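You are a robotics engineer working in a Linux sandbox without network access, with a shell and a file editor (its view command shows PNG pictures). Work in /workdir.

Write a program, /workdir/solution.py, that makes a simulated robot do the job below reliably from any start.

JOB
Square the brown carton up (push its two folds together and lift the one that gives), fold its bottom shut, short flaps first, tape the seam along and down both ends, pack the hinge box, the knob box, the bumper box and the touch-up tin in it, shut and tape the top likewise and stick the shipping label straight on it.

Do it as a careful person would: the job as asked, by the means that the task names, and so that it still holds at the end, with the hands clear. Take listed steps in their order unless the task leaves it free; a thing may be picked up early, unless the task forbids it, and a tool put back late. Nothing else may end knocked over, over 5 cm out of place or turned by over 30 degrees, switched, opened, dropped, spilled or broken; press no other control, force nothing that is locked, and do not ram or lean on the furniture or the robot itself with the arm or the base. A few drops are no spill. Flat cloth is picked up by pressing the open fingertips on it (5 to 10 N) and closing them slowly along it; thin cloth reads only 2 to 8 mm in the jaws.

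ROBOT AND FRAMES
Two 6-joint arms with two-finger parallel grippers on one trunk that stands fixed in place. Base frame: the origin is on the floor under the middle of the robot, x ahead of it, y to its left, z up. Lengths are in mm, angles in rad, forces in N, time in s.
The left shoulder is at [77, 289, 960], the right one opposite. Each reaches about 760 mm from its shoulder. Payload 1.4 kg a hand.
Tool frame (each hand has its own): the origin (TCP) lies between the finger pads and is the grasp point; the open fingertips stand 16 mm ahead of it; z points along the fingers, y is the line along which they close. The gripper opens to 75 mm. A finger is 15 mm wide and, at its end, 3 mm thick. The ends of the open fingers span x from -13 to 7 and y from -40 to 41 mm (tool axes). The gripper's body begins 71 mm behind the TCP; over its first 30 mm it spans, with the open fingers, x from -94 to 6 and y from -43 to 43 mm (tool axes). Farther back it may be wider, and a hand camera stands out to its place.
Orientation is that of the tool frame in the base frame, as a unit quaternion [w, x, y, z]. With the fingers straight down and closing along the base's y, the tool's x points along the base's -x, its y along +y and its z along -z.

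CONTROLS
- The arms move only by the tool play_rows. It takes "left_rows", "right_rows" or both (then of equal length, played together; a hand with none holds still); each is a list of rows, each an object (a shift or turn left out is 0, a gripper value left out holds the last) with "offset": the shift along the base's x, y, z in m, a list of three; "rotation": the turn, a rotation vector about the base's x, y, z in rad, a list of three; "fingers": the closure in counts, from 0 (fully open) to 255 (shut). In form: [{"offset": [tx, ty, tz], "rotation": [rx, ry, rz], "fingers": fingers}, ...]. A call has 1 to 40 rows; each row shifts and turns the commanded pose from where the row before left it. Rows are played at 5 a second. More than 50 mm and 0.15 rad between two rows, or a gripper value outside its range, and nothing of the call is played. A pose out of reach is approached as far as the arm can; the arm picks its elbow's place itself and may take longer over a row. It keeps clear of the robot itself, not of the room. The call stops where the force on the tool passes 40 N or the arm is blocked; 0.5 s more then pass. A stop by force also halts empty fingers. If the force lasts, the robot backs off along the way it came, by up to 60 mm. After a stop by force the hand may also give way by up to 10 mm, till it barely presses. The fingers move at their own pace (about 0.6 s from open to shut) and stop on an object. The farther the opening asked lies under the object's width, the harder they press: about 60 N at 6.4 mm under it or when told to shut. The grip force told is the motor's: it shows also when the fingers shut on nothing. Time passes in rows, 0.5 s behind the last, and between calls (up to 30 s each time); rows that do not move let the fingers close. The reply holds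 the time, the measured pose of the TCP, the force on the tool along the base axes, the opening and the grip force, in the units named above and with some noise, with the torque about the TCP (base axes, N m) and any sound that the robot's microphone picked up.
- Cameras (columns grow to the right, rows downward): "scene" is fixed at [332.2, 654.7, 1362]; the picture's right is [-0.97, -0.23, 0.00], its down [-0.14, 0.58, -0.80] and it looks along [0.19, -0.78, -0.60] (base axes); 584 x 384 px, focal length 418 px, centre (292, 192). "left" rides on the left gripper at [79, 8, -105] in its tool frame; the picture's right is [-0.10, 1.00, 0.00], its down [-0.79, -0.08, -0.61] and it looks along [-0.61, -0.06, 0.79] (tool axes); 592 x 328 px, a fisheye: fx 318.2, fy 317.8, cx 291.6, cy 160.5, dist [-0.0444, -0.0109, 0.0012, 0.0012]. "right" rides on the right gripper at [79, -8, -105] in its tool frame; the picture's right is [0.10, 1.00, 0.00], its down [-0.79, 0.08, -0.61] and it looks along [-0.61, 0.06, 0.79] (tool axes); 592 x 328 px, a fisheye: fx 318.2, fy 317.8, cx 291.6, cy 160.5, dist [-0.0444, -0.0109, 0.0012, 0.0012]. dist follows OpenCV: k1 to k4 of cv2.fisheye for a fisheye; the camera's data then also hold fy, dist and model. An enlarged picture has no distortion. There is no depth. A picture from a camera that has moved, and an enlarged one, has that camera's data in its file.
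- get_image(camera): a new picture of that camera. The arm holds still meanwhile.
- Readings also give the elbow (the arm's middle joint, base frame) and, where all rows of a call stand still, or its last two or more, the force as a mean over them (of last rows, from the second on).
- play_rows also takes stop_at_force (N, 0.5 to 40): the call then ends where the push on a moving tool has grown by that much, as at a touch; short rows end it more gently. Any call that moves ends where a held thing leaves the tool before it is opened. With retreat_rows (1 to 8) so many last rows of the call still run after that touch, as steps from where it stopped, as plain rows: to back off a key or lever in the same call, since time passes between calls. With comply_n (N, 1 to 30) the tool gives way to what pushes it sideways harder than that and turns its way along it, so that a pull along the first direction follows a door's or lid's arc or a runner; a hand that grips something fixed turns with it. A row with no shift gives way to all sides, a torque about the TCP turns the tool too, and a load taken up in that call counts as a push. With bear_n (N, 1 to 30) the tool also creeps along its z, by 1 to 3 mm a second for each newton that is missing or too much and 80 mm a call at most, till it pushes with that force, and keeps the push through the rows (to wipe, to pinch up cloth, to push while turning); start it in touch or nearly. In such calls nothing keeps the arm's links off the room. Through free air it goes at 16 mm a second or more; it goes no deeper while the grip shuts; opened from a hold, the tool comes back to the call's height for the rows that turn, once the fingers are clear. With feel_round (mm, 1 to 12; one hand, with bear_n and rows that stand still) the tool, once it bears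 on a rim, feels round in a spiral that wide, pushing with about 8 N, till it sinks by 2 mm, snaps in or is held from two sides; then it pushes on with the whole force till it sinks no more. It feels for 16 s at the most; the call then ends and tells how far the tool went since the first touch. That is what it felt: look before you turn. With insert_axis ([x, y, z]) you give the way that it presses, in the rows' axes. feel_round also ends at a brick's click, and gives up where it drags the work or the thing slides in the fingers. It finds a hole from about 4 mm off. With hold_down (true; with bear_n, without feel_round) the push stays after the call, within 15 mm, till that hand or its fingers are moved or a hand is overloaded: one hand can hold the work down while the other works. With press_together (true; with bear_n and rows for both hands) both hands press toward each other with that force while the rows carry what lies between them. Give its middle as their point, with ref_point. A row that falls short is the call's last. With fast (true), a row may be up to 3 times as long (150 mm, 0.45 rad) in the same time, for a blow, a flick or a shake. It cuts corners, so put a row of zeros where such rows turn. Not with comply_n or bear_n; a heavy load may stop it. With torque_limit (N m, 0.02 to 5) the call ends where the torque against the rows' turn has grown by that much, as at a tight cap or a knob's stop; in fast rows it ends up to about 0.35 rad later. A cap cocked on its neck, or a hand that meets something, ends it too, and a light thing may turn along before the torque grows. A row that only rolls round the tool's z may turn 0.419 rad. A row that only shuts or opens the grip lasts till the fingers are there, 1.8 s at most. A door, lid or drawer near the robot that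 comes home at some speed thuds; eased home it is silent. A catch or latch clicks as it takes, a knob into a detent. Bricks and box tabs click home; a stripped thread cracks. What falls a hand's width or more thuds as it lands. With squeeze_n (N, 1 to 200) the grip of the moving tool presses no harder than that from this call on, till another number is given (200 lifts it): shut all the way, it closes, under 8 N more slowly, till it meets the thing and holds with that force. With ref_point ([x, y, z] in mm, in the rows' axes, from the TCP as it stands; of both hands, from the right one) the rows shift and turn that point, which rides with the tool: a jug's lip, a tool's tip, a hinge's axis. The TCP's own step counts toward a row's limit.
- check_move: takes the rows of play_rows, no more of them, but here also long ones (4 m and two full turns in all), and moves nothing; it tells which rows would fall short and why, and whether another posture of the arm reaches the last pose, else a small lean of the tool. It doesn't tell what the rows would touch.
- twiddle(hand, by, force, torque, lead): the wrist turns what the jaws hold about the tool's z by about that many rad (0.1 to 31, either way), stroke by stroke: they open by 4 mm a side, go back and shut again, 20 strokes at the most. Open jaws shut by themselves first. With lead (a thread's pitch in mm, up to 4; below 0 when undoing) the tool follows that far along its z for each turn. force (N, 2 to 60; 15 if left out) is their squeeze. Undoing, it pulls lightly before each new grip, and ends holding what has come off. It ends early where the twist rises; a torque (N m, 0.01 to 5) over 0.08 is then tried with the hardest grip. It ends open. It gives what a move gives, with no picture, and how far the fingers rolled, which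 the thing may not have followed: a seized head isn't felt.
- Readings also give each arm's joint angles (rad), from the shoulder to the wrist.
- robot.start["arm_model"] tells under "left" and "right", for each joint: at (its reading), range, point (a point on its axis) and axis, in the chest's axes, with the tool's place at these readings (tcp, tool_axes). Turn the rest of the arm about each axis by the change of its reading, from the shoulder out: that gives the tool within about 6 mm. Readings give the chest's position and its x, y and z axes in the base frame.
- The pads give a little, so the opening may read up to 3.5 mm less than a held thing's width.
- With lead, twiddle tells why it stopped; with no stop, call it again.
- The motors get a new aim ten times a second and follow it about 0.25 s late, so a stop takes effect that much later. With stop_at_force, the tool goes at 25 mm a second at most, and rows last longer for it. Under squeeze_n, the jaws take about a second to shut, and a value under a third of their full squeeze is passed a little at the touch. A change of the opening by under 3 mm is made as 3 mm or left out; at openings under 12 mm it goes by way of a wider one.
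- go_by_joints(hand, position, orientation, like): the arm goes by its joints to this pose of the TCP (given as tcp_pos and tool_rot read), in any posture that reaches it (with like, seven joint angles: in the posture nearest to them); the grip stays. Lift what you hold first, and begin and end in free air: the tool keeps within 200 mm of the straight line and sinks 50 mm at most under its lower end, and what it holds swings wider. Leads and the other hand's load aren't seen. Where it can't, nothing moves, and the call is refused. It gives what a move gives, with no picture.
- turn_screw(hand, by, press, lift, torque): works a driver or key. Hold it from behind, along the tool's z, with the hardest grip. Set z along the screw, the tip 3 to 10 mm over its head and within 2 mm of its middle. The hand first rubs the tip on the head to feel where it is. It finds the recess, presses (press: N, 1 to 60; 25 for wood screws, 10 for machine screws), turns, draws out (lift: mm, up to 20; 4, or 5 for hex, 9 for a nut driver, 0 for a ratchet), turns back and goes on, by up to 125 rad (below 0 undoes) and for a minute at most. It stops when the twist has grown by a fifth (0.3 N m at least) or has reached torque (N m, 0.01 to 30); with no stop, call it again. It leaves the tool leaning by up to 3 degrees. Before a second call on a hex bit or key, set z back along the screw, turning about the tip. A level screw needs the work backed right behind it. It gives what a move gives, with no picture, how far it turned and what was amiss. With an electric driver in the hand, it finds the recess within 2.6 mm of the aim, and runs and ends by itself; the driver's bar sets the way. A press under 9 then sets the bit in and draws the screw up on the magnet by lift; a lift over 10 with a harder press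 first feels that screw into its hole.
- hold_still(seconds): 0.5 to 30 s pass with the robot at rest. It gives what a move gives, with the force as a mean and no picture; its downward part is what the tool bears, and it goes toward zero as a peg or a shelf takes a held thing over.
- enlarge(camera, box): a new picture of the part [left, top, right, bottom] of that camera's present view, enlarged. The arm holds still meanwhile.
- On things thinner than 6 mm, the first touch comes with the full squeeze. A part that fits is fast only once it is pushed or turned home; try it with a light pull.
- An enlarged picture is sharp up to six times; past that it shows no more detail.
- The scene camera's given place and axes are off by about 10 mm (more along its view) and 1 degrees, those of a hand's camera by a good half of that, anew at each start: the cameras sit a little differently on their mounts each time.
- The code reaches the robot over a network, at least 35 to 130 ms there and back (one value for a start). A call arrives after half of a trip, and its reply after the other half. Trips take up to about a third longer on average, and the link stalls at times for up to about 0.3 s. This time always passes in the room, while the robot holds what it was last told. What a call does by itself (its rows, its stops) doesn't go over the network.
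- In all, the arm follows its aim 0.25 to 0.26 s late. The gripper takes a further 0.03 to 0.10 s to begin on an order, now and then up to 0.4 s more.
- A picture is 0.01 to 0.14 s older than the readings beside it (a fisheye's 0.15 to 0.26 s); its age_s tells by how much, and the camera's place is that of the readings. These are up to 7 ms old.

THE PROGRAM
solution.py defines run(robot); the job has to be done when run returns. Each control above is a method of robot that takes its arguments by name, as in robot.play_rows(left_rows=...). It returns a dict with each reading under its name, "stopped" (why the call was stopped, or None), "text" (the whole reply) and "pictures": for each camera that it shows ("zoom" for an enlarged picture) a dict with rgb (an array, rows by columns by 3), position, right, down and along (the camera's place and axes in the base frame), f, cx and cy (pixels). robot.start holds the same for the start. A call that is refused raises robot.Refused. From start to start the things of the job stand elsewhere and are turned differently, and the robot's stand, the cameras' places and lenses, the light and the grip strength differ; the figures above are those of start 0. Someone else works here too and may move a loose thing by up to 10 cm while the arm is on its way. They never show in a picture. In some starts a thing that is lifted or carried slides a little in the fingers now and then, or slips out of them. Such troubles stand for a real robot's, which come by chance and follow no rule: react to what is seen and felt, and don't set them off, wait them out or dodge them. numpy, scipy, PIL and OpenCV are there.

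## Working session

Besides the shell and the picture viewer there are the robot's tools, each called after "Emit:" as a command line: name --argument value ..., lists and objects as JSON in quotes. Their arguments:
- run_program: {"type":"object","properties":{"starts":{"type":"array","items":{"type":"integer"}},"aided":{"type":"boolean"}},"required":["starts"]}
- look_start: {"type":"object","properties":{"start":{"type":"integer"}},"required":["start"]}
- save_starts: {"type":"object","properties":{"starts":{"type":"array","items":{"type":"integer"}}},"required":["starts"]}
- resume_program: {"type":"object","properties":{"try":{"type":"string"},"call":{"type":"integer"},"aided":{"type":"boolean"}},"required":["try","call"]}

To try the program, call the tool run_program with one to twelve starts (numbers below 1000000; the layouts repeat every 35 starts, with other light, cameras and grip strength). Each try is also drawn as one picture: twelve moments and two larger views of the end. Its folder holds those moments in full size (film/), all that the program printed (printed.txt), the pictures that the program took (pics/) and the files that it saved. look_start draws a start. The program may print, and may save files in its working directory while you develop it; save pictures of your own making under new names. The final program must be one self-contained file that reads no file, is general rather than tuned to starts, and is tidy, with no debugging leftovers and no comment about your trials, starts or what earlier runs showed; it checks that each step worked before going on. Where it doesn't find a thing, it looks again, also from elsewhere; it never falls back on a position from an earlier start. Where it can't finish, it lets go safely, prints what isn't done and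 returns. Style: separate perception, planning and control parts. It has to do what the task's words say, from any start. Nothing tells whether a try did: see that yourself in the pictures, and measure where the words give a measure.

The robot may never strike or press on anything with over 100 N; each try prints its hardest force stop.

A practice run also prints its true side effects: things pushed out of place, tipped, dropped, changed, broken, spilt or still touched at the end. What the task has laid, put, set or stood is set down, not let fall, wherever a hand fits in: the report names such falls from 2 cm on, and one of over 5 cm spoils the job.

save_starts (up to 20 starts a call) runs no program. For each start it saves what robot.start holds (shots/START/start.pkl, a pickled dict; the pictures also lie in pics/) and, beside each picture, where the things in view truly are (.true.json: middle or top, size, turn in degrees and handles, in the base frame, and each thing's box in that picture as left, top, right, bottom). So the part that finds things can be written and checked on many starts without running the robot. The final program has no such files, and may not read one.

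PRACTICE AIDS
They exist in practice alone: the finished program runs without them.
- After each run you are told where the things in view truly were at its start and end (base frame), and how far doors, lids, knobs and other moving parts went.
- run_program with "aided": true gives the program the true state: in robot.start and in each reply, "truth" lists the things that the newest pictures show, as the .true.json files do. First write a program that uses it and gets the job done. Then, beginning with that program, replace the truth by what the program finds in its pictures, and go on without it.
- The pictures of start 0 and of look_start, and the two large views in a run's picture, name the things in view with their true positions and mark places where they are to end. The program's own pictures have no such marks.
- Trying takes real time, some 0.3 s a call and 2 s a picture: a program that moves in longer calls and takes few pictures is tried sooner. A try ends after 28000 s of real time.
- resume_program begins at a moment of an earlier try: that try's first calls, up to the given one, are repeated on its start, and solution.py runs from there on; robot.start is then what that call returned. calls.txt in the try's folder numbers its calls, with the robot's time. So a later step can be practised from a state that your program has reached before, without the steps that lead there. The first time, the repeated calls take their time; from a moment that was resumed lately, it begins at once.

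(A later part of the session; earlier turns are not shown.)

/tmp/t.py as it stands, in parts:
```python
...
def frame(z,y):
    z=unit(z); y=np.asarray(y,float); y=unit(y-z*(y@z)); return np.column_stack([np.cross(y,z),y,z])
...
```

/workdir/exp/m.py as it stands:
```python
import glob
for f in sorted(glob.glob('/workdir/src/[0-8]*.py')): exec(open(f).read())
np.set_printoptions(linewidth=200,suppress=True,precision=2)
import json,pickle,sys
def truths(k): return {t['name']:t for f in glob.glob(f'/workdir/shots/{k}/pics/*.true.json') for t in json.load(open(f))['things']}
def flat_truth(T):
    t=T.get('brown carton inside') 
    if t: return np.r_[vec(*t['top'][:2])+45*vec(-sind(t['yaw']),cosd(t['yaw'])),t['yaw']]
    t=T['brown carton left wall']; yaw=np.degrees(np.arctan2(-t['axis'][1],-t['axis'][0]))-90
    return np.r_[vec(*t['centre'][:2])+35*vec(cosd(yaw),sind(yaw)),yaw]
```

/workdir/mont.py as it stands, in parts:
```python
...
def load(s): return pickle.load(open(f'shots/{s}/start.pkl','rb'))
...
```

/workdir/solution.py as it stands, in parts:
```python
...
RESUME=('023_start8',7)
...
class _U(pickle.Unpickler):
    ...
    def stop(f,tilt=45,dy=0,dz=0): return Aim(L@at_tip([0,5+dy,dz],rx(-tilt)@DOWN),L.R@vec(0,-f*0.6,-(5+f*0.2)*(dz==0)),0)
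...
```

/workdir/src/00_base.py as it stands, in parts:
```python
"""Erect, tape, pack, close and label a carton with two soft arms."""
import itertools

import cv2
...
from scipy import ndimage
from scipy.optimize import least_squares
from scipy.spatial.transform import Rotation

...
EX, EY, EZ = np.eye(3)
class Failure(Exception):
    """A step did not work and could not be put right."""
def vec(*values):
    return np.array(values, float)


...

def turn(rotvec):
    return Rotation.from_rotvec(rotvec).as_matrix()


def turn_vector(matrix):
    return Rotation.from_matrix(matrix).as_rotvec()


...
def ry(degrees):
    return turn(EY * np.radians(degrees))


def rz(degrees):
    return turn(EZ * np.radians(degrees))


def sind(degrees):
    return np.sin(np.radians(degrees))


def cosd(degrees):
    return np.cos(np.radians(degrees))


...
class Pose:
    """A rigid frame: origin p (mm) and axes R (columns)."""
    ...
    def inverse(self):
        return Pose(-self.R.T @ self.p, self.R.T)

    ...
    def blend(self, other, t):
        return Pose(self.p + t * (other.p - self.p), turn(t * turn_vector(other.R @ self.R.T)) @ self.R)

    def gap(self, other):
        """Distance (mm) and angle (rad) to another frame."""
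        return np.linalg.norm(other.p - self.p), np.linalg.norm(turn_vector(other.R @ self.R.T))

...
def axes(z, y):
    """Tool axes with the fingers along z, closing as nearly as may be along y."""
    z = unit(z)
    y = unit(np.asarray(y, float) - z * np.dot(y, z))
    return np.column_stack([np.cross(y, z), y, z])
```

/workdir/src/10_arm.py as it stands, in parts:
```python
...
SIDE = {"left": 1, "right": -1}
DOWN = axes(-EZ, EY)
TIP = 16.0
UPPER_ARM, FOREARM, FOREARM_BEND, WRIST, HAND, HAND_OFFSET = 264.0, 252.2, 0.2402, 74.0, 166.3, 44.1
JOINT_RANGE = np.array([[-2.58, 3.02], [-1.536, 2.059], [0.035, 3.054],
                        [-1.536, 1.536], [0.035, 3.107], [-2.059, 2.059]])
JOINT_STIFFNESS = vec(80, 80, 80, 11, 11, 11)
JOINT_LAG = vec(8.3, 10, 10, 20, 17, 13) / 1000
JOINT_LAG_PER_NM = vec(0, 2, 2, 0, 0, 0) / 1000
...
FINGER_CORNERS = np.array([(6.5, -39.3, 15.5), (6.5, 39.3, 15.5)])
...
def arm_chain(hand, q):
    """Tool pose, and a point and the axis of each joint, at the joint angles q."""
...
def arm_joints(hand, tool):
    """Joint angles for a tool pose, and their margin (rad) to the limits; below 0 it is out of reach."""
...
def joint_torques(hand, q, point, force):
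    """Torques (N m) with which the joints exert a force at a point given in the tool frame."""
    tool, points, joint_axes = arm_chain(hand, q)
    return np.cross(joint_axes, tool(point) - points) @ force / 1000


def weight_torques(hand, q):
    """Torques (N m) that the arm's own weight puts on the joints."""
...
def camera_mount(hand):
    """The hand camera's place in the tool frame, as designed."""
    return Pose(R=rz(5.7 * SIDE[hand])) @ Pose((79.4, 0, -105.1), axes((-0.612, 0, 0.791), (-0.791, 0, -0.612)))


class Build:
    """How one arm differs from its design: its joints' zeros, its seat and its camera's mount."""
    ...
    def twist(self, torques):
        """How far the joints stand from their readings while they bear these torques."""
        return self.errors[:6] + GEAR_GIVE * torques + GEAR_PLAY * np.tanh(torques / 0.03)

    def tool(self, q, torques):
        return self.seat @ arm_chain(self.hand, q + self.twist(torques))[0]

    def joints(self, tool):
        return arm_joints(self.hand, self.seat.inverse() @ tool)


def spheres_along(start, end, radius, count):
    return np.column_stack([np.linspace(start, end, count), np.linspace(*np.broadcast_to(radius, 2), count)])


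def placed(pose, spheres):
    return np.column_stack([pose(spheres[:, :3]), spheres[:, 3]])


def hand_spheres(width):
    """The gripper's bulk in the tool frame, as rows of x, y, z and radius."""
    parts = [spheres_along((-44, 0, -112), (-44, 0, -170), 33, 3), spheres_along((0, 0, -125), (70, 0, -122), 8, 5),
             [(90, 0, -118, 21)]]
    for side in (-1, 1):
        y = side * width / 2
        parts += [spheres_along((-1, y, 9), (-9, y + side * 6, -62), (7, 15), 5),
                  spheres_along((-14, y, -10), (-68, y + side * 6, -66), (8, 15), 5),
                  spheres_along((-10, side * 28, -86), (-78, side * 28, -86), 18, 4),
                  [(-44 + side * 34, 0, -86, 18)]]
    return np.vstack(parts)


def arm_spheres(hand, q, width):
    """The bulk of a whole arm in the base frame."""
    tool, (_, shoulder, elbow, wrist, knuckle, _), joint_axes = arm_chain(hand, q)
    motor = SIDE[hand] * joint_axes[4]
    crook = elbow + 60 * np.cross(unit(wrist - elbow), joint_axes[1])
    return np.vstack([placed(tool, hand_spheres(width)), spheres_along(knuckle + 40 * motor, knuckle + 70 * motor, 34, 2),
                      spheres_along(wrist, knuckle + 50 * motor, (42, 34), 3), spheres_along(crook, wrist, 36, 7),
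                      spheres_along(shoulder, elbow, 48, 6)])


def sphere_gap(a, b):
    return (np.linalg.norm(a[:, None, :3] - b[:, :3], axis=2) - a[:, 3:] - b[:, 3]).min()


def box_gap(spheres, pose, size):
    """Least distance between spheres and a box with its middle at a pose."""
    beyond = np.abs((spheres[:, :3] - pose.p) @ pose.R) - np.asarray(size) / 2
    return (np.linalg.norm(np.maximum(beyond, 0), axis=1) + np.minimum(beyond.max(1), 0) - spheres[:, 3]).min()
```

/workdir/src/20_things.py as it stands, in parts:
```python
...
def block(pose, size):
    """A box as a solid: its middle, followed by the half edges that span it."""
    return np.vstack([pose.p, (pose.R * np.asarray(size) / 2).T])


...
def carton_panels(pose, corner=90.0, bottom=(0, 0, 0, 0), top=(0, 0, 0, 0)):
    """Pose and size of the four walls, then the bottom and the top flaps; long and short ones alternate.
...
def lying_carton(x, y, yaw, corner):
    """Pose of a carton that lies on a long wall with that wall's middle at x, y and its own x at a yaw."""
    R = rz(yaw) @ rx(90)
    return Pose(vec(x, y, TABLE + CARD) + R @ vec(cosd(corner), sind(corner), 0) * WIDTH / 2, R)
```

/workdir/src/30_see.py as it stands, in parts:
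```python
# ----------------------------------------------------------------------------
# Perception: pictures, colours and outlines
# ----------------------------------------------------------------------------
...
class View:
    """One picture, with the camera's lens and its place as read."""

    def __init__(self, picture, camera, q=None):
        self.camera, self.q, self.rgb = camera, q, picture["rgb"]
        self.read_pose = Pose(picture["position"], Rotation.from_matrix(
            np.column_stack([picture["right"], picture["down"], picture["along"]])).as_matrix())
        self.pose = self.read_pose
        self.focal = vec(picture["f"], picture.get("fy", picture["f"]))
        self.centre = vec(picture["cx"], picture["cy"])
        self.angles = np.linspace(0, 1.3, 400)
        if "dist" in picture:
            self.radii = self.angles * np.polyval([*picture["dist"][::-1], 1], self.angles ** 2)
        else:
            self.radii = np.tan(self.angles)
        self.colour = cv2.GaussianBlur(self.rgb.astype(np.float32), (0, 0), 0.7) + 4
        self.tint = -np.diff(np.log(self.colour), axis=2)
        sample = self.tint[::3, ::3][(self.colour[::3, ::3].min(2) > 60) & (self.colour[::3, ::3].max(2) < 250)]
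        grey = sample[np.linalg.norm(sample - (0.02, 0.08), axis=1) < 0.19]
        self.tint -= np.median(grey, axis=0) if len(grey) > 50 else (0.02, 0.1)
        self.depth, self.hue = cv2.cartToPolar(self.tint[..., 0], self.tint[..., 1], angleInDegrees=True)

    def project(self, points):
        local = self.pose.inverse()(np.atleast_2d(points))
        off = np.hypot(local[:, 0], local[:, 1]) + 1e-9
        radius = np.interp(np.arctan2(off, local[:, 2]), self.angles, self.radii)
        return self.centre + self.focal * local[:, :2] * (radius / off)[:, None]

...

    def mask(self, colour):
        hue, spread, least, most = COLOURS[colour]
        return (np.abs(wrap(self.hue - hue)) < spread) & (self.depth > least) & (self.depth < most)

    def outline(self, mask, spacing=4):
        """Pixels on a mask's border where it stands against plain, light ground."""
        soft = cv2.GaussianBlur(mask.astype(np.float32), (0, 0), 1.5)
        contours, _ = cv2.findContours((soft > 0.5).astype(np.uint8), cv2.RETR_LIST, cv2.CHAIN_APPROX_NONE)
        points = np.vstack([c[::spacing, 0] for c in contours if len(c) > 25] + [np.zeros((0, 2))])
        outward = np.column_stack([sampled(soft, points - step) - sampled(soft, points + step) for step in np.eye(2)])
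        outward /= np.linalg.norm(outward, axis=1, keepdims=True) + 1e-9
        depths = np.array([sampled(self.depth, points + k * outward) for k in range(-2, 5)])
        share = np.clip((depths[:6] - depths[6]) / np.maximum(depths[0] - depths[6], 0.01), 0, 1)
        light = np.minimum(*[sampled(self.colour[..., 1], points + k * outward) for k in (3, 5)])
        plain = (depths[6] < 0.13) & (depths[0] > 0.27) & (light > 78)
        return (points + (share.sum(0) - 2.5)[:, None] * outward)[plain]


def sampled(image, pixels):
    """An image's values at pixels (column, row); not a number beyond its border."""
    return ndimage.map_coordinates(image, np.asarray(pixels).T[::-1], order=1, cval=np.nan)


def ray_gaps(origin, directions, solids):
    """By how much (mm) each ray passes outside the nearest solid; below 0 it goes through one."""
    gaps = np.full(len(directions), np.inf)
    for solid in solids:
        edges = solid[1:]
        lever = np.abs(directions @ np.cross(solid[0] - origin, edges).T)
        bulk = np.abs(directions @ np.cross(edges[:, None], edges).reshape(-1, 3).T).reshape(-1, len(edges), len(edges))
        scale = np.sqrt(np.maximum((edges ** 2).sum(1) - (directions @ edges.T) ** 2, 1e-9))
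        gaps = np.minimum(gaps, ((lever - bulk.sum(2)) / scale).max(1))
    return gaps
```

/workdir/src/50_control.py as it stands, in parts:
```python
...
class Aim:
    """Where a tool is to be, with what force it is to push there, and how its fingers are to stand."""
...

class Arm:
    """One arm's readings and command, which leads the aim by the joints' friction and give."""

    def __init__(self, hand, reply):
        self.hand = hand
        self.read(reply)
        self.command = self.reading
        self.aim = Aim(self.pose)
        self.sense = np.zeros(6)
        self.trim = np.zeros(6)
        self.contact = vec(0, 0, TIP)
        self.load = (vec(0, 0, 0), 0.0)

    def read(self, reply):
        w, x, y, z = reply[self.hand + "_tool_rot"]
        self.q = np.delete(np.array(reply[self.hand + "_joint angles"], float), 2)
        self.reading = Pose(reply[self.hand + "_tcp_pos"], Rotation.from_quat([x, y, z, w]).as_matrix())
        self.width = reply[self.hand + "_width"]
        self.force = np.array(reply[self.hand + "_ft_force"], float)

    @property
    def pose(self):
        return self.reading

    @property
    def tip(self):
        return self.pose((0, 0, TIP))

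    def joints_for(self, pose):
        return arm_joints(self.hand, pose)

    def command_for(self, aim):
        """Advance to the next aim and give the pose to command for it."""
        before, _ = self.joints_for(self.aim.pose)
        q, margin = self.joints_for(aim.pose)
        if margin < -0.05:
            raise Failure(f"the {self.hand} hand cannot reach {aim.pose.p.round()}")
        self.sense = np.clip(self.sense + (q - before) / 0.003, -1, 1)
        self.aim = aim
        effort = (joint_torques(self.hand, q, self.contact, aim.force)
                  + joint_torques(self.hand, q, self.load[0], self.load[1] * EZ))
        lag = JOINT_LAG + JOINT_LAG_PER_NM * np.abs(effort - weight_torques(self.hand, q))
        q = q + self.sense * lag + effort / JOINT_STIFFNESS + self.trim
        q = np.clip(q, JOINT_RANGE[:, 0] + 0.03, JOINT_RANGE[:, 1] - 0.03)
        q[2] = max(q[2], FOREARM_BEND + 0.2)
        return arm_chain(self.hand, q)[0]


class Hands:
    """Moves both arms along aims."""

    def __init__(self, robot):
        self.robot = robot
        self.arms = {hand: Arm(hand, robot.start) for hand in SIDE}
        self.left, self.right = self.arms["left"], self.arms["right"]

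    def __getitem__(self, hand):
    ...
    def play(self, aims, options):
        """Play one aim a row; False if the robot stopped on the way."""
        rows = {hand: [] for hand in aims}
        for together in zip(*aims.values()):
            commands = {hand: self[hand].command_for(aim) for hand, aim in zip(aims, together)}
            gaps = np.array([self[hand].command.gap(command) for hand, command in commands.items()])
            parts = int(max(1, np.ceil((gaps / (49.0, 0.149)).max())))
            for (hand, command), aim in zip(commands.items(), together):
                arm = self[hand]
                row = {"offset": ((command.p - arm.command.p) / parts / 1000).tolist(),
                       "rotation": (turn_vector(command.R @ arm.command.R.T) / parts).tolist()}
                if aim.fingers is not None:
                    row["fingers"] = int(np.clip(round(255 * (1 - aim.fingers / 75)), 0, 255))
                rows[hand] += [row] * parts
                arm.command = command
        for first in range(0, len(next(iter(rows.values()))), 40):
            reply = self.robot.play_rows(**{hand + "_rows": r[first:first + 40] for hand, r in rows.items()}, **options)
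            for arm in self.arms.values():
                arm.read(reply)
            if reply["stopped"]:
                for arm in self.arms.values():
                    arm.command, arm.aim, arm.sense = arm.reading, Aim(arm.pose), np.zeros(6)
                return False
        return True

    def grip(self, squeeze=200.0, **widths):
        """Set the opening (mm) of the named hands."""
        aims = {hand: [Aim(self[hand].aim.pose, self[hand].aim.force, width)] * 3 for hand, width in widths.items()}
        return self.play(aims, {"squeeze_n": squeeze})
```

```bash
cd /workdir && python3 - <<'E'
s=open('src/00_base.py').read()
s=s.replace("import itertools\n","import functools\nimport itertools\n").replace("from scipy.optimize import least_squares\n","")
s=s.replace('''def turn(rotvec):
    return Rotation.from_rotvec(rotvec).as_matrix()
''','''def cross(a, b):
    return a[..., [1, 2, 0]] * b[..., [2, 0, 1]] - a[..., [2, 0, 1]] * b[..., [1, 2, 0]]


def turn(rotvec):
    return cv2.Rodrigues(np.array(rotvec, float))[0]
''')
open('src/00_base.py','w').write(s.replace('np.cross(y, z)','cross(y, z)'))
s=open('src/10_arm.py').read().replace('np.cross','cross').replace('def hand_spheres','@functools.lru_cache(None)\ndef hand_spheres')
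s=s.replace("def arm_spheres(hand, q, width):\n    \"\"\"The bulk of a whole arm in the base frame.\"\"\"","def arm_spheres(hand, q, width, held=()):\n    \"\"\"The bulk of a whole arm in the base frame, with that of a thing held in the tool frame.\"\"\"")
s=s.replace("return np.vstack([placed(tool, hand_spheres(width)), spheres_along(knuckle + 40 * motor, knuckle + 70 * motor, 34, 2),","return np.vstack([placed(tool, np.vstack([hand_spheres(round(width)), *held])),\n                      spheres_along(knuckle + 40 * motor, knuckle + 70 * motor, 34, 2),")
s=s.replace("Pose((79.4, 0, -105.1)","Pose((79.7, 0, -105.1)")
open('src/10_arm.py','w').write(s)
s=open('src/30_see.py').read()
a=s.index('def ray_gaps')
s=s[:a]+'''def ray_gaps(origins, directions, solids):
    """By how much (mm) each ray passes outside the nearest solid; below 0 it goes through one."""
    gaps = np.full(len(directions), np.inf)
    moments = cross(directions, origins)
    for solid in solids:
        edges, count = solid[1:], len(solid) - 1
        lever = np.abs(cross(solid[0], edges) @ directions.T - edges @ moments.T)
        bulk = np.abs(cross(edges[:, None], edges).reshape(-1, 3) @ directions.T).reshape(count, count, -1).sum(1)
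        scale = np.sqrt(np.maximum((edges ** 2).sum(1)[:, None] - (edges @ directions.T) ** 2, 1e-9))
        gaps = np.minimum(gaps, ((lever - bulk) / scale).max(0))
    return gaps


def fit(residuals, guess, spread, scales=(12, 8, 5, 3, 2, 1.5, 1.5), start=None):
    """Robust least squares near a guess, ever stricter; gives the estimate and its uncertainty."""
    guess, spread = np.array(guess, float), np.array(spread, float)
    x = np.zeros(len(guess)) if start is None else (start - guess) / spread
    for scale in scales:
        errors = residuals(guess + x * spread)
        slopes = np.array([residuals(guess + (x + step) * spread) - errors for step in np.eye(len(x)) / 100]) * 100
        weighted = slopes / (1 + (errors / scale) ** 2) ** 2 / (scale + 1) ** 2
        information = weighted @ slopes.T + np.eye(len(x))
        x = x - np.linalg.solve(information, weighted @ errors + x)
    return guess + x * spread, spread * np.sqrt(np.diag(np.linalg.inv(information)))


'''
s=s.replace('''    def __init__(self, picture, camera, q=None):
        self.camera, self.q, self.rgb = camera, q, picture["rgb"]''','''    def __init__(self, picture, camera):
        self.camera, self.rgb = camera, picture["rgb"]''')
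s=s.replace('''angleInDegrees=True)
''','''angleInDegrees=True)
        self.hidden = np.zeros(self.depth.shape, np.uint8)
        self.posture = None
''')
s=s.replace('''    def mask(self''','''    def hide(self, spheres):
        """Mark what lies behind spheres as not seen."""
        local = self.pose.inverse()(spheres[:, :3])
        for pixel, point, radius in zip(self.project(spheres[:, :3]), local, spheres[:, 3]):
            if point[2] > radius:
                size = self.focal[0] * radius / np.linalg.norm(point)
                cv2.circle(self.hidden, tuple(map(int, pixel)), int(size * 1.1), 1, -1)

    def patch(self, colour, solids, reach):
        """The blots of a colour that lie mostly within some mm of the solids."""
        mask = self.mask(colour).astype(np.uint8)
        mask = cv2.morphologyEx(mask, cv2.MORPH_OPEN, np.ones((3, 3))) if colour == "card" else mask
        count, labels = cv2.connectedComponents(mask)
        rows, columns = (index[::7] for index in np.nonzero(mask))
        near = ray_gaps(self.pose.p, self.rays(np.column_stack([columns, rows])) @ self.pose.R.T, solids) < reach
        return (np.bincount(labels[rows, columns], near - 0.5, count) > 0)[labels]

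    def mask(self''')
s=s.replace("& (light > 78)","& (light > 78) & (sampled(self.hidden, points) == 0)")
s=s.replace("order=1, cval=np.nan)","float, order=1, cval=np.nan)")
open('src/30_see.py','w').write(s)

s=open('src/50_control.py').read()
a=s.index('class Arm:'); b=s.index('class Hands:')
s=s[:a]+'''class Arm:
    """One arm's readings and command, which leads the aim by the joints' friction and give."""

    def __init__(self, hand, reply):
        self.hand = hand
        self.build = Build(hand)
        self.contact = vec(0, 0, TIP)
        self.load = (vec(0, 0, 0), 0.0)
        self.held = ()
        self.read(reply)
        self.restart()

    def read(self, reply):
        w, x, y, z = reply[self.hand + "_tool_rot"]
        self.reading = Pose(reply[self.hand + "_tcp_pos"], Rotation.from_quat([x, y, z, w]).as_matrix())
        self.q = arm_joints(self.hand, self.reading)[0]
        self.width = reply[self.hand + "_width"]
        self.force = np.array(reply[self.hand + "_ft_force"], float)

    def restart(self):
        """Go on from where the arm is, as the robot does at the start and after a stop."""
        self.command, self.sense, self.trim = self.reading, np.zeros(6), np.zeros(6)
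        self.aim = Aim(self.pose)

    def rebuild(self, errors):
        before = self.pose
        self.build = Build(self.hand, errors)
        self.aim = Aim(self.pose @ before.inverse() @ self.aim.pose)

    @property
    def torques(self):
        """What the gears bear (N m)."""
        return weight_torques(self.hand, self.q) - JOINT_STIFFNESS * (arm_joints(self.hand, self.command)[0] - self.q)

    @property
    def pose(self):
        return self.build.tool(self.q, self.torques)

    @property
    def tip(self):
        return self.pose((0, 0, TIP))

    @property
    def spheres(self):
        return placed(self.build.seat, arm_spheres(self.hand, self.build.joints(self.pose)[0], self.width, self.held))

    def joints_for(self, pose):
        q, margin = self.build.joints(pose)
        if margin < -0.05:
            raise Failure(f"the {self.hand} hand cannot reach {pose.p.round()}")
        return q

    def command_for(self, aim):
        """Advance to the next aim and give the pose to command for it."""
        q = self.joints_for(aim.pose)
        self.sense = np.clip(self.sense + (q - self.build.joints(self.aim.pose)[0]) / 0.003, -1, 1)
        self.aim = aim
        weight = weight_torques(self.hand, q)
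        effort = (joint_torques(self.hand, q, self.contact, aim.force)
                  + joint_torques(self.hand, q, self.load[0], self.load[1] * EZ))
        lead = self.sense * (JOINT_LAG + JOINT_LAG_PER_NM * np.abs(effort - weight)) + effort / JOINT_STIFFNESS
        q = q + lead + self.trim - self.build.twist(weight - JOINT_STIFFNESS * lead)
        q = np.clip(q, JOINT_RANGE[:, 0] + 0.03, JOINT_RANGE[:, 1] - 0.03)
        q[2] = max(q[2], FOREARM_BEND + 0.2)
        return arm_chain(self.hand, q)[0]

    def correct(self):
        """Lead the joints on by what they still lack."""
        lack = self.build.joints(self.aim.pose)[0] - self.build.joints(self.pose)[0]
        self.sense = np.where(np.abs(lack) > 0.002, np.sign(lack), self.sense)
        self.trim = np.clip(self.trim + 0.8 * lack, -0.03, 0.03)


'''+s[b:]
s=s.replace("arm.command, arm.aim, arm.sense = arm.reading, Aim(arm.pose), np.zeros(6)","arm.restart()")
s=s.replace('''    def grip(self''','''    def settle(self, *hands, within=1.2):
        """Bring free hands to their aims more exactly."""
        for _ in range(3):
            off = [hand for hand in hands if np.linalg.norm(
                self[hand].pose(self[hand].contact) - self[hand].aim.pose(self[hand].contact)) > within]
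            if not off:
                return
            for hand in off:
                self[hand].correct()
            self.play({hand: [self[hand].aim] * 2 for hand in off}, {})

    def travel(self, hand, goal, obstacles, fingers=None, speed=230.0):
        """Take a hand to a pose along a way that keeps clear of the obstacles and the other arm."""
        arm = self[hand]
        way = find_way(arm, self[OTHER[hand]].spheres, obstacles,
                       arm.build.joints(arm.aim.pose)[0], arm.joints_for(goal))
        poses = [arm.build.seat @ arm_chain(hand, q)[0] for q in way]
        steps = [max(np.multiply(a.gap(b), (1, 340))) for a, b in zip(poses, poses[1:])]
        along = np.cumsum([0] + steps)
        marks = np.interp(np.linspace(0, along[-1], int(along[-1] * 5 / speed) + 2), along, range(len(poses)))[1:-1]
        path = [poses[int(mark)].blend(poses[int(mark) + 1], mark % 1) for mark in marks] + [goal]
        arm.trim = np.zeros(6)
        if not self.play({hand: [Aim(pose, fingers=fingers) for pose in path + [goal]]}, {}):
            raise Failure(f"the {hand} arm met something on its way")

    def grip(self''')
open('src/50_control.py','w').write(s)
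E
sed -i 's/^DOWN = axes/OTHER = {"left": "right", "right": "left"}\nDOWN = axes/' src/10_arm.py
cat > src/40_plan.py <<'E'
# ----------------------------------------------------------------------------
# Planning: free ways for an arm
# ----------------------------------------------------------------------------

FIXTURES = [(Pose((650, 0, TABLE - 100)), (950, 3000, 200)), (Pose((0, 0, 790)), (240, 900, 200))]


def clearance(spheres, other, obstacles):
    """Least distance from an arm's spheres to those of the other arm and to boxes."""
    return min([sphere_gap(spheres, other)] + [box_gap(spheres, *box) for box in obstacles])


def find_way(arm, other, obstacles, start, goal):
    """Closely spaced joint angles from start to goal that keep an arm clear of all else."""
    def room(q):
        return clearance(placed(arm.build.seat, arm_spheres(arm.hand, q, arm.width, arm.held)), other,
                         obstacles + FIXTURES)

    def between(a, b, step):
        return np.linspace(a, b, int(np.abs((b - a) * (1, 1, 1, 0.6, 0.5, 0.4)).max() / step) + 2)

    def free(a, b):
        return all(room(q) > min(25, *(gap + 25 * np.abs(q - end).max() for end, gap in ends))
                   for q in random.permutation(between(a, b, 0.06)))

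    random = np.random.default_rng(0)
    ends = [(q, room(q) - 4) for q in (start, goal)]
    low, high = JOINT_RANGE[:, 0] + (0.1, 0.1, 0.5, 0.1, 0.25, 0.1), JOINT_RANGE[:, 1] - (0.1, 0.1, 0.1, 0.1, 0.25, 0.1)
    for attempt in range(600):
        scatter = random.normal(size=(2, 6)) * min(0.7, attempt / 120)
        lift = vec(0, -1, -0.3, 0.5, 0, 0) * min(0.6, attempt / 15)
        stops = np.clip(np.linspace(start, goal, 9)[[1, 7]] + lift + scatter, low, high)
        legs = [start, *stops, goal] if attempt else [start, goal]
        if all(free(a, b) for a, b in zip(legs, legs[1:])):
            return np.vstack([[start]] + [between(a, b, 0.03)[1:] for a, b in zip(legs, legs[1:])])
    raise Failure(f"there is no free way for the {arm.hand} arm")


E
cat > src/35_find.py <<'E'
# ----------------------------------------------------------------------------
# Perception: finding the things
# ----------------------------------------------------------------------------

CELL = 4.0
GRID = np.dstack(np.meshgrid(np.arange(60, 860, CELL), np.arange(-600, 680, CELL), indexing="ij"))


def table_map(views, colour, height):
    """For each place at a height: the share of the views that show the colour there, less those that show ground."""
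    points = np.column_stack([GRID.reshape(-1, 2), np.full(GRID.size // 2, height)])
    votes, seen = np.zeros(len(points)), np.full(len(points), 0.5)
    for view in views:
        ground = (view.depth < 0.13) & (view.colour[..., 1] > 78)
        image = (view.mask(colour).astype(np.float32) - ground) * (view.hidden == 0)
        vote = np.nan_to_num(sampled(image, view.project(points)))
        votes, seen = votes + vote, seen + np.abs(vote)
    return (votes / seen).reshape(GRID.shape[:2]).astype(np.float32)


def best_rectangle(votes, size, step=5):
    """Place, yaw and mean vote of the rectangle that covers most votes."""
    half = int(np.hypot(*size) / 2 / CELL) + 1
    offsets = np.dstack(np.mgrid[-half:half + 1, -half:half + 1]) * CELL
    found = []
    for yaw in range(-180, 0, step):
        inside = (np.abs(offsets @ rz(yaw)[:2, :2]) < np.divide(size, 2)).all(2)
        score = cv2.filter2D(votes, -1, inside / inside.sum(), borderType=cv2.BORDER_CONSTANT)
        found.append((score.max(), yaw, *GRID.reshape(-1, 2)[score.argmax()]))
    score, yaw, x, y = max(found)
    return vec(x, y), yaw, score


def lying_solids(place, corner=FLAT):
    return [block(*panel) for panel in carton_panels(lying_carton(*place, corner), corner)]


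def guess_flat_carton(views):
    """Rough x, y and yaw of the flat carton's lower long wall, or None."""
    middle, yaw, score = best_rectangle(table_map(views, "card", TABLE + 10), (LENGTH + WIDTH, WALL + 2 * FLAP))
    if score < 0.3:
        return None
    darkness = []
    for turned in (yaw, yaw + 180):
        sheet = Pose((*middle, TABLE + 12), rz(turned))
        lines = [sheet([(along, y, 0) for along in range(-62, -8)]) for y in (-115, -95, -75, 75, 95, 115)]
        dips = []
        for view, line in itertools.product(views, lines):
            pixels = view.project(line)
            if (sampled(view.depth, pixels) > 0.2).all():
                light = sampled(view.colour[..., 1], pixels)
                dips.append((np.minimum(light[:-12], light[12:]) / light[6:-6]).max())
        darkness.append(np.mean(dips + [1]))
    yaw += 180 * int(np.argmax(darkness))
    return vec(*(middle - WIDTH / 2 * vec(cosd(yaw), sind(yaw))), yaw)


def finger_corners(views):
    """Pixels of the two open fingers' corners, from pictures of one hand with changing ground."""
    light = np.percentile([view.colour.max(2) for view in views], 80, axis=0)
    probe = copy.copy(views[0])
    probe.pose = camera_mount(probe.camera)
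    corners = []
    for column, row in probe.project(FINGER_CORNERS).astype(int):
        window = light[row - 50:row + 60, column - 45:column + 45]
        dark = window < (np.percentile(window, 3) + np.median(window[:40])) / 2
        labels = cv2.connectedComponents(dark.astype(np.uint8))[1]
        rows, columns = np.nonzero(labels == np.bincount(labels[dark]).argmax())
        corners.append((columns[rows < rows.min() + 4].mean() + column - 45, np.sort(rows)[:5].mean() + row - 50.5))
    return np.array(corners)


def calibrate(views, place):
    """The arms' errors and the flat carton's place with which all hand pictures agree best, and the misfit."""
    solids = lying_solids(place)
    rays = [view.rays(view.outline(view.patch("card", solids, 30), 7)) for view in views]
    tips = {}
    for hand in SIDE:
        own = [view for view in views if view.camera == hand]
        tips[hand] = own[0].rays(finger_corners(own))

    def residuals(x):
        builds = {hand: Build(hand, errors) for hand, errors in zip(SIDE, x[3:].reshape(2, -1))}
        cameras = [builds[view.camera].tool(*view.posture) @ builds[view.camera].mount for view in views]
        gaps = ray_gaps(np.repeat([camera.p for camera in cameras], list(map(len, rays)), axis=0),
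                        np.vstack([ray @ camera.R.T for ray, camera in zip(rays, cameras)]), lying_solids(x[:3]))
        misses = [cross(tips[hand], builds[hand].mount.inverse()(FINGER_CORNERS)) for hand in SIDE]
        return np.r_[gaps, np.tile(np.ravel(misses) / 2, 80)]

    x, _ = fit(residuals, np.r_[place, Build.USUAL, Build.USUAL], np.r_[30, 30, 8, Build.SPREAD, Build.SPREAD],
               (40, 30, 20, 12, 8, 5, 3, 2, 2, 2))
    misfit = np.percentile(np.abs(residuals(x)[:sum(map(len, rays))]), 70)
    return x[:3], dict(zip(SIDE, x[3:].reshape(2, -1))), misfit


class Eyes:
    """Takes pictures and gives them their true places."""

    def __init__(self, robot, hands):
        self.robot, self.hands = robot, hands
        self.scene_error = Pose()

    def look(self, camera):
        view = View(self.robot.get_image(camera=camera)["pictures"][camera], camera)
        if camera == "scene":
            view.pose = self.scene_error @ view.read_pose
        else:
            arm = self.hands[camera]
            view.posture = (arm_joints(camera, view.read_pose @ camera_mount(camera).inverse())[0], arm.torques)
            view.pose = arm.build.tool(*view.posture) @ arm.build.mount
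        for hand in SIDE:
            if hand != camera:
                view.hide(self.hands[hand].spheres + (0, 0, 0, 12))
        return view


E
sed -i 's/^import functools/import copy\nimport functools/' src/00_base.py
cat > src/60_job.py <<'E'
# ----------------------------------------------------------------------------
# The job
# ----------------------------------------------------------------------------

SURVEY = {"left": [(0.6, 0.34, 1.73, 1.25, 1.26, 0.25), (-0.47, 0.4, 2.34, 0.97, 0.55, 1.07),
                   (0.35, -0.03, 1.05, 1.14, 1.19, 1.76), (0.6, -0.22, 2.32, 0.59, 2.11, -0.25),
                   (0.47, 0.46, 1.67, 1.36, 2.2, -1.28), (0.33, 0.17, 2.08, 0.23, 1.17, -1.85),
                   (-0.16, 0.32, 1.7, 1.14, 1.34, -1.42), (-0.36, 0.01, 1.32, 1.27, 1.83, -1.03)],
          "right": [(-0.16, -0.13, 2.57, 0.03, 0.38, 1.82), (0.46, 1.12, 0.93, 1.39, 0.45, 1.79),
                    (-0.35, 0.34, 2.4, 1.16, 0.47, 0.67), (0.78, 0.45, 1.67, 1.12, 1.83, 0.46),
                    (0.58, -0.11, 1.57, 0.72, 2.22, -0.9), (0.8, 0.5, 1.77, 0.78, 2.04, -1.66),
                    (0.12, 0.32, 1.92, 0.57, 0.86, -1.27), (-0.32, 0.71, 1.41, 1.21, 0.6, -1.81)]}
REST = {"left": (-0.35, -0.25, 1.75, 1.3, 1.4, -0.3), "right": (-0.1, -0.25, 1.75, 1.3, 1.5, -0.1)}


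class Job:
    """What the steps share: the hands, the eyes and where the things are."""

    def __init__(self, robot):
        self.hands = Hands(robot)
        self.eyes = Eyes(robot, self.hands)
        self.obstacles = {"things": (Pose((600, 0, TABLE)), (900, 1500, 170)),
                          "leaflet": (Pose((760, 250, 900), ry(20)), (150, 700, 500))}
        self.place = None

    def travel(self, hand, goal, fingers=None, **options):
        self.hands.travel(hand, goal, list(self.obstacles.values()), fingers, **options)

    def take_posture(self, hand, q):
        self.travel(hand, self.hands[hand].build.seat @ arm_chain(hand, q)[0], 75)

    def rest(self, hand):
        self.take_posture(hand, REST[hand])


def survey(job):
    """Look at the flat carton from many postures, to learn where it is and how the arms are built."""
    views = []
    job.rest("right")
    for hand in SIDE:
        for q in SURVEY[hand] + [REST[hand]]:
            job.take_posture(hand, q)
            views.append(job.eyes.look(hand))
    place = guess_flat_carton(views)
    if place is None:
        raise Failure("no flat carton is to be seen")
    job.place, errors, misfit = calibrate(views, place)
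    for hand in SIDE:
        job.hands[hand].rebuild(errors[hand])
    for view in views:
        build = job.hands[view.camera].build
        view.pose = build.tool(*view.posture) @ build.mount
    log("CAL", job.place, misfit, *[(e / Build.SPREAD) for e in errors.values()])
    return views


E
cat > exp/dev.py <<'E'
# ---- development harness
import pickle, time, json, os, traceback
np.set_printoptions(linewidth=250,suppress=True,precision=1)
DRY=False
class Proxy:
    def __init__(s,robot,n0=0): s._r=robot; s.n=n0; s.start=robot.start; s.Refused=robot.Refused; s.last=robot.start; s.T={}; s._t(robot.start)
    def _t(s,r):
        s.now={t['name'].replace('brown carton ',''):t for t in r.get('truth',[])}; s.T.update(s.now)
    def __getattr__(s,k):
        f=getattr(s._r,k)
        def g(**kw):
            r=f(**kw); s.n+=1; s._t(r)
            if 'time_s' in r: s.last=r
            if r['stopped']: log('  STOP',s.n,r['stopped'])
            for l in r['text'].split('\n'):
                if k=='play_rows' and not l.startswith(('time_s','left_','right_','chest','left joints','right joints','stops so')): log('  TEXT',s.n,l)
            if k!='play_rows' and r.get('pictures'): s.pic=r['pictures']
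            return r
        return g
_lf=[]; _S={}
def log(*a):
    if not _lf: _lf.append(open('log.txt','w'))
    print(*a,file=_lf[0],flush=True)
def abbr(n): return ''.join(w[0] for w in n.split()).upper()
def tline(T):
    c=T.get('brown carton')
    return ' '.join(f"{abbr(n)}={t['now']:.0f}" for n,t in sorted(T.items(),key=lambda x:x[0].split()[::-1]) if 'now' in t)+(f" C={c['centre']} yaw {c['yaw']} tilt {c['tilt']}" if c else '')
def TL(tag=''): log(f"  T#{_S['robot'].n}",tag,tline(_S['robot'].now))
class _P(pickle.Pickler):
    def persistent_id(s,o): return 'robot' if type(o) is Proxy else None
class _U(pickle.Unpickler):
    def persistent_load(s,i): return _S['robot']
    def find_class(s,m,n): return globals()[n] if n in globals() and not m.startswith(('numpy','scipy')) else super().find_class(m,n)
def save(tag=None):
    r=_S['robot']
    with open(f'st/{r.n}.pkl','wb') as f: _P(f).dump((_S['job'],r.T))
    if tag: log(f"== {tag} at call {r.n} t{r.last['time_s']}")
_play=Hands.play
def play(self,aims,options):
    ok=_play(self,aims,options); r=self.robot
    for h in aims:
        a=self[h]; log(f"#{r.n} t{r.last['time_s']} {h[0]} aim",a.aim.pose(a.contact),'err',a.pose(a.contact)-a.aim.pose(a.contact),np.degrees(turn_vector(a.pose.R@a.aim.pose.R.T)),'F',a.force,'w',a.width)
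    save(); return ok
Hands.play=play
_look=Eyes.look
def look(self,*a,**k):
    v=_look(self,*a,**k); r=self.robot; p=dict(r.pic.get('zoom') if v.camera not in r.pic else r.pic[v.camera]); p['rgb']=cv2.imencode('.png',p['rgb'])[1]
    pickle.dump((p,v.camera,v.pose.p,v.pose.R,v.posture,cv2.imencode('.png',v.hidden)[1],r.now),open(f'st/v{r.n:04d}.pkl','wb')); v.n=r.n; save(); return v
Eyes.look=look
def snap(cam='scene',tag=''):
    robot=_S['robot']; r=robot.get_image(camera=cam); TL(tag)
    cv2.imwrite(f'st/{robot.n:03d}_{cam}_{tag}.png',r['pictures'][cam]['rgb'][...,::-1]); return robot.now
def zoomat(P,rad=200,tag=''):
    robot=_S['robot']; pic=robot.start['pictures']['scene']
    d=np.array(P,float)-pic['position']; z=d@pic['along']; u,v=pic['cx']+pic['f']*(d@pic['right'])/z,pic['cy']+pic['f']*(d@pic['down'])/z; s=rad*pic['f']/z
    r=robot.enlarge(camera='scene',box=[int(max(0,u-s*1.52)),int(max(0,v-s)),int(min(584,u+s*1.52)),int(min(384,v+s))]); TL(tag)
    cv2.imwrite(f'st/{robot.n:03d}_z_{tag}.png',r['pictures']['zoom']['rgb'][...,::-1]); return robot.now
def setup(robot):
    import sys,types
    if __name__ not in sys.modules or not hasattr(sys.modules[__name__],'Arm'):
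        m=sys.modules.setdefault(__name__,types.ModuleType(__name__)); m.__dict__.update({k:v for k,v in globals().items() if isinstance(v,type)})
    os.makedirs('st',exist_ok=True)
    robot=_S['robot']=Proxy(robot,RESUME[1] if RESUME else 0); job=Job(robot)
    if RESUME:
        n=RESUME[1]
        while not os.path.exists(f'/workdir/runs/{RESUME[0]}/st/{n}.pkl'): n-=1; assert n>0
        old,T=_U(open(f'/workdir/runs/{RESUME[0]}/st/{n}.pkl','rb')).load(); robot.T={**T,**robot.T}
        for o,w in [(old,job),(old.eyes,job.eyes),(old.hands,job.hands)]+[(old.hands[h],job.hands[h]) for h in SIDE]:
            for k,v in w.__dict__.items(): o.__dict__.setdefault(k,v)
        job=old
        robot.start['pictures']['scene']=pickle.load(open(f'/workdir/runs/{RESUME[0]}/st/scene.pkl','rb'))
    pickle.dump(robot.start['pictures']['scene'],open('st/scene.pkl','wb')); _S['job']=job
    return robot,job
def run(robot):
    robot,job=setup(robot)
    try: main(robot,job,job.hands)
    except Exception: log('ERROR',traceback.format_exc()[-700:]); DRY and print(traceback.format_exc()[-700:])
def handzoom(hand,P,rad,tag=''):
    robot=_S['robot']; v=_S['job'].eyes.look(hand); u,w=v.project(P)[0]; s=rad*318/np.linalg.norm(np.array(P)-v.pose.p); rgb=v.rgb
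    box=[int(max(0,u-s*1.5)),int(max(0,w-s)),int(min(592,u+s*1.5)),int(min(328,w+s))]
    if box[2]-box[0]>20 and box[3]-box[1]>20: rgb=robot.enlarge(camera=hand,box=box)['pictures']['zoom']['rgb']
    cv2.imwrite(f'st/{robot.n:03d}_{hand}z_{tag}.png',rgb[...,::-1])
def gl():
    t=_S['robot'].now.get('red tape gun')
    if t: log('   gun',t['centre'],t['yaw'],t['tilt'],t['handles'])
E
cat > dry.py <<'E'
#!/usr/bin/env python3
"""Kinematic dry run of solution.py against a fake robot."""
import os,sys,pickle,runpy,re,glob,shutil,numpy as np
from scipy.spatial.transform import Rotation as Ro
shutil.rmtree('/tmp/dry',ignore_errors=True); os.makedirs('/tmp/dry'); os.chdir('/tmp/dry')
G=runpy.run_path('/workdir/solution.py'); G=G['run'].__globals__; S=G['_S']
class Fake:
    class Refused(Exception): pass
    def __init__(s):
        s.start=pickle.load(open('/workdir/shots/8/start.pkl','rb')); s.start['text']=''; s.start['stopped']=None; import json; s.rows=0
        if not G['RESUME']: s.start['truth']=sum([json.load(open(f))['things'] for f in glob.glob('/workdir/shots/8/pics/*.true.json')],[])
    def __getattr__(s,k):
        def f(**kw):
            r=dict(s.start); r['pictures']=dict(r['pictures'],zoom=r['pictures']['scene'])
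            s.rows+=max(len(kw.get('left_rows',[])),len(kw.get('right_rows',[])))
            for h,a in S['job'].hands.arms.items():
                q=a.build.joints(a.aim.pose)[0]; p=G['arm_chain'](h,q-a.build.twist(G['weight_torques'](h,q)))[0]
                r[h+'_tcp_pos']=p.p; r[h+'_tool_rot']=np.roll(Ro.from_matrix(p.R).as_quat(),1); r[h+'_width']=a.width if a.aim.fingers is None else a.aim.fingers
            return r
        return f
G['DRY']=True; worst={}
def j(self,pose):
    q,m=self.build.joints(pose); k=(S['robot'].n+1,self.hand)
    if m<0.08 and m<worst.get(k,(9,))[0]: worst[k]=(m,q,pose.p)
    return q
G['Arm'].joints_for=j
f=Fake(); G['run'](f)
for k,(m,q,p) in worst.items(): print('TIGHT',k,round(m,2),' '.join('%.2f'%x for x in q),p.round())
print('dry ok, rows',f.rows)
E
cat > exp/e12.py <<'E'
def main(robot,job,H):
    t=time.time(); survey(job); job.eyes.look('scene'); save('survey'); log('TRUE',robot.T.get('brown carton'),time.time()-t)
E
cat >> exp/m.py <<'E'
def loadview(f):
    p,cam,P,R,post,hid,T=pickle.load(open(f,'rb')); p['rgb']=cv2.imdecode(p['rgb'],1); v=View(p,cam); v.pose=Pose(P,R); v.posture=post; v.hidden=cv2.imdecode(hid,0); v.T=T; v.n=int(f[-8:-4]); return v
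def loadviews(run,a=0,b=9999): return [loadview(f) for f in sorted(glob.glob(f'/workdir/runs/{run}/st/v*.pkl')) if a<=int(f[-8:-4])<=b]
log=print
E
time ./mk e12
```

```text
    ~~~~~~~~~~~^^^^^^^^^^^^^^^^^^^^^^^^^^^^^^^^^^^^^^^^^^^^^^^^^^^^^^^^^^^^^^^
  File "/workdir/solution.py", line 780, in travel
    self.hands.travel(hand, goal, list(self.obstacles.values()), fingers, **options)
    ~~~~~~~~~~~~~~~~~^^^^^^^^^^^^^^^^^^^^^^^^^^^^^^^^^^^^^^^^^^^^^^^^^^^^^^^^^^^^^^^
  File "/workdir/solution.py", line 737, in travel
    way = find_way(arm, self[OTHER[hand]].spheres, obstacles,
                   arm.build.joints(arm.aim.pose)[0], arm.joints_for(goal))
  File "/workdir/solution.py", line 578, in find_way
    raise Failure(f"there is no free way for the {arm.hand} arm")
<run_path>.Failure: there is no free way for the right arm

dry ok, rows 0
real	0m0.697s
user	0m0.832s
sys	0m0.043s
```

```bash
cd /workdir && sed -i 's/(Pose((0, 0, 790)), (240, 900, 200))/(Pose((0, 0, 775)), (240, 900, 200))/' src/40_plan.py && time ./mk e12
```

```text
dry ok, rows 236
real	0m2.572s
user	0m3.517s
sys	0m0.158s
```

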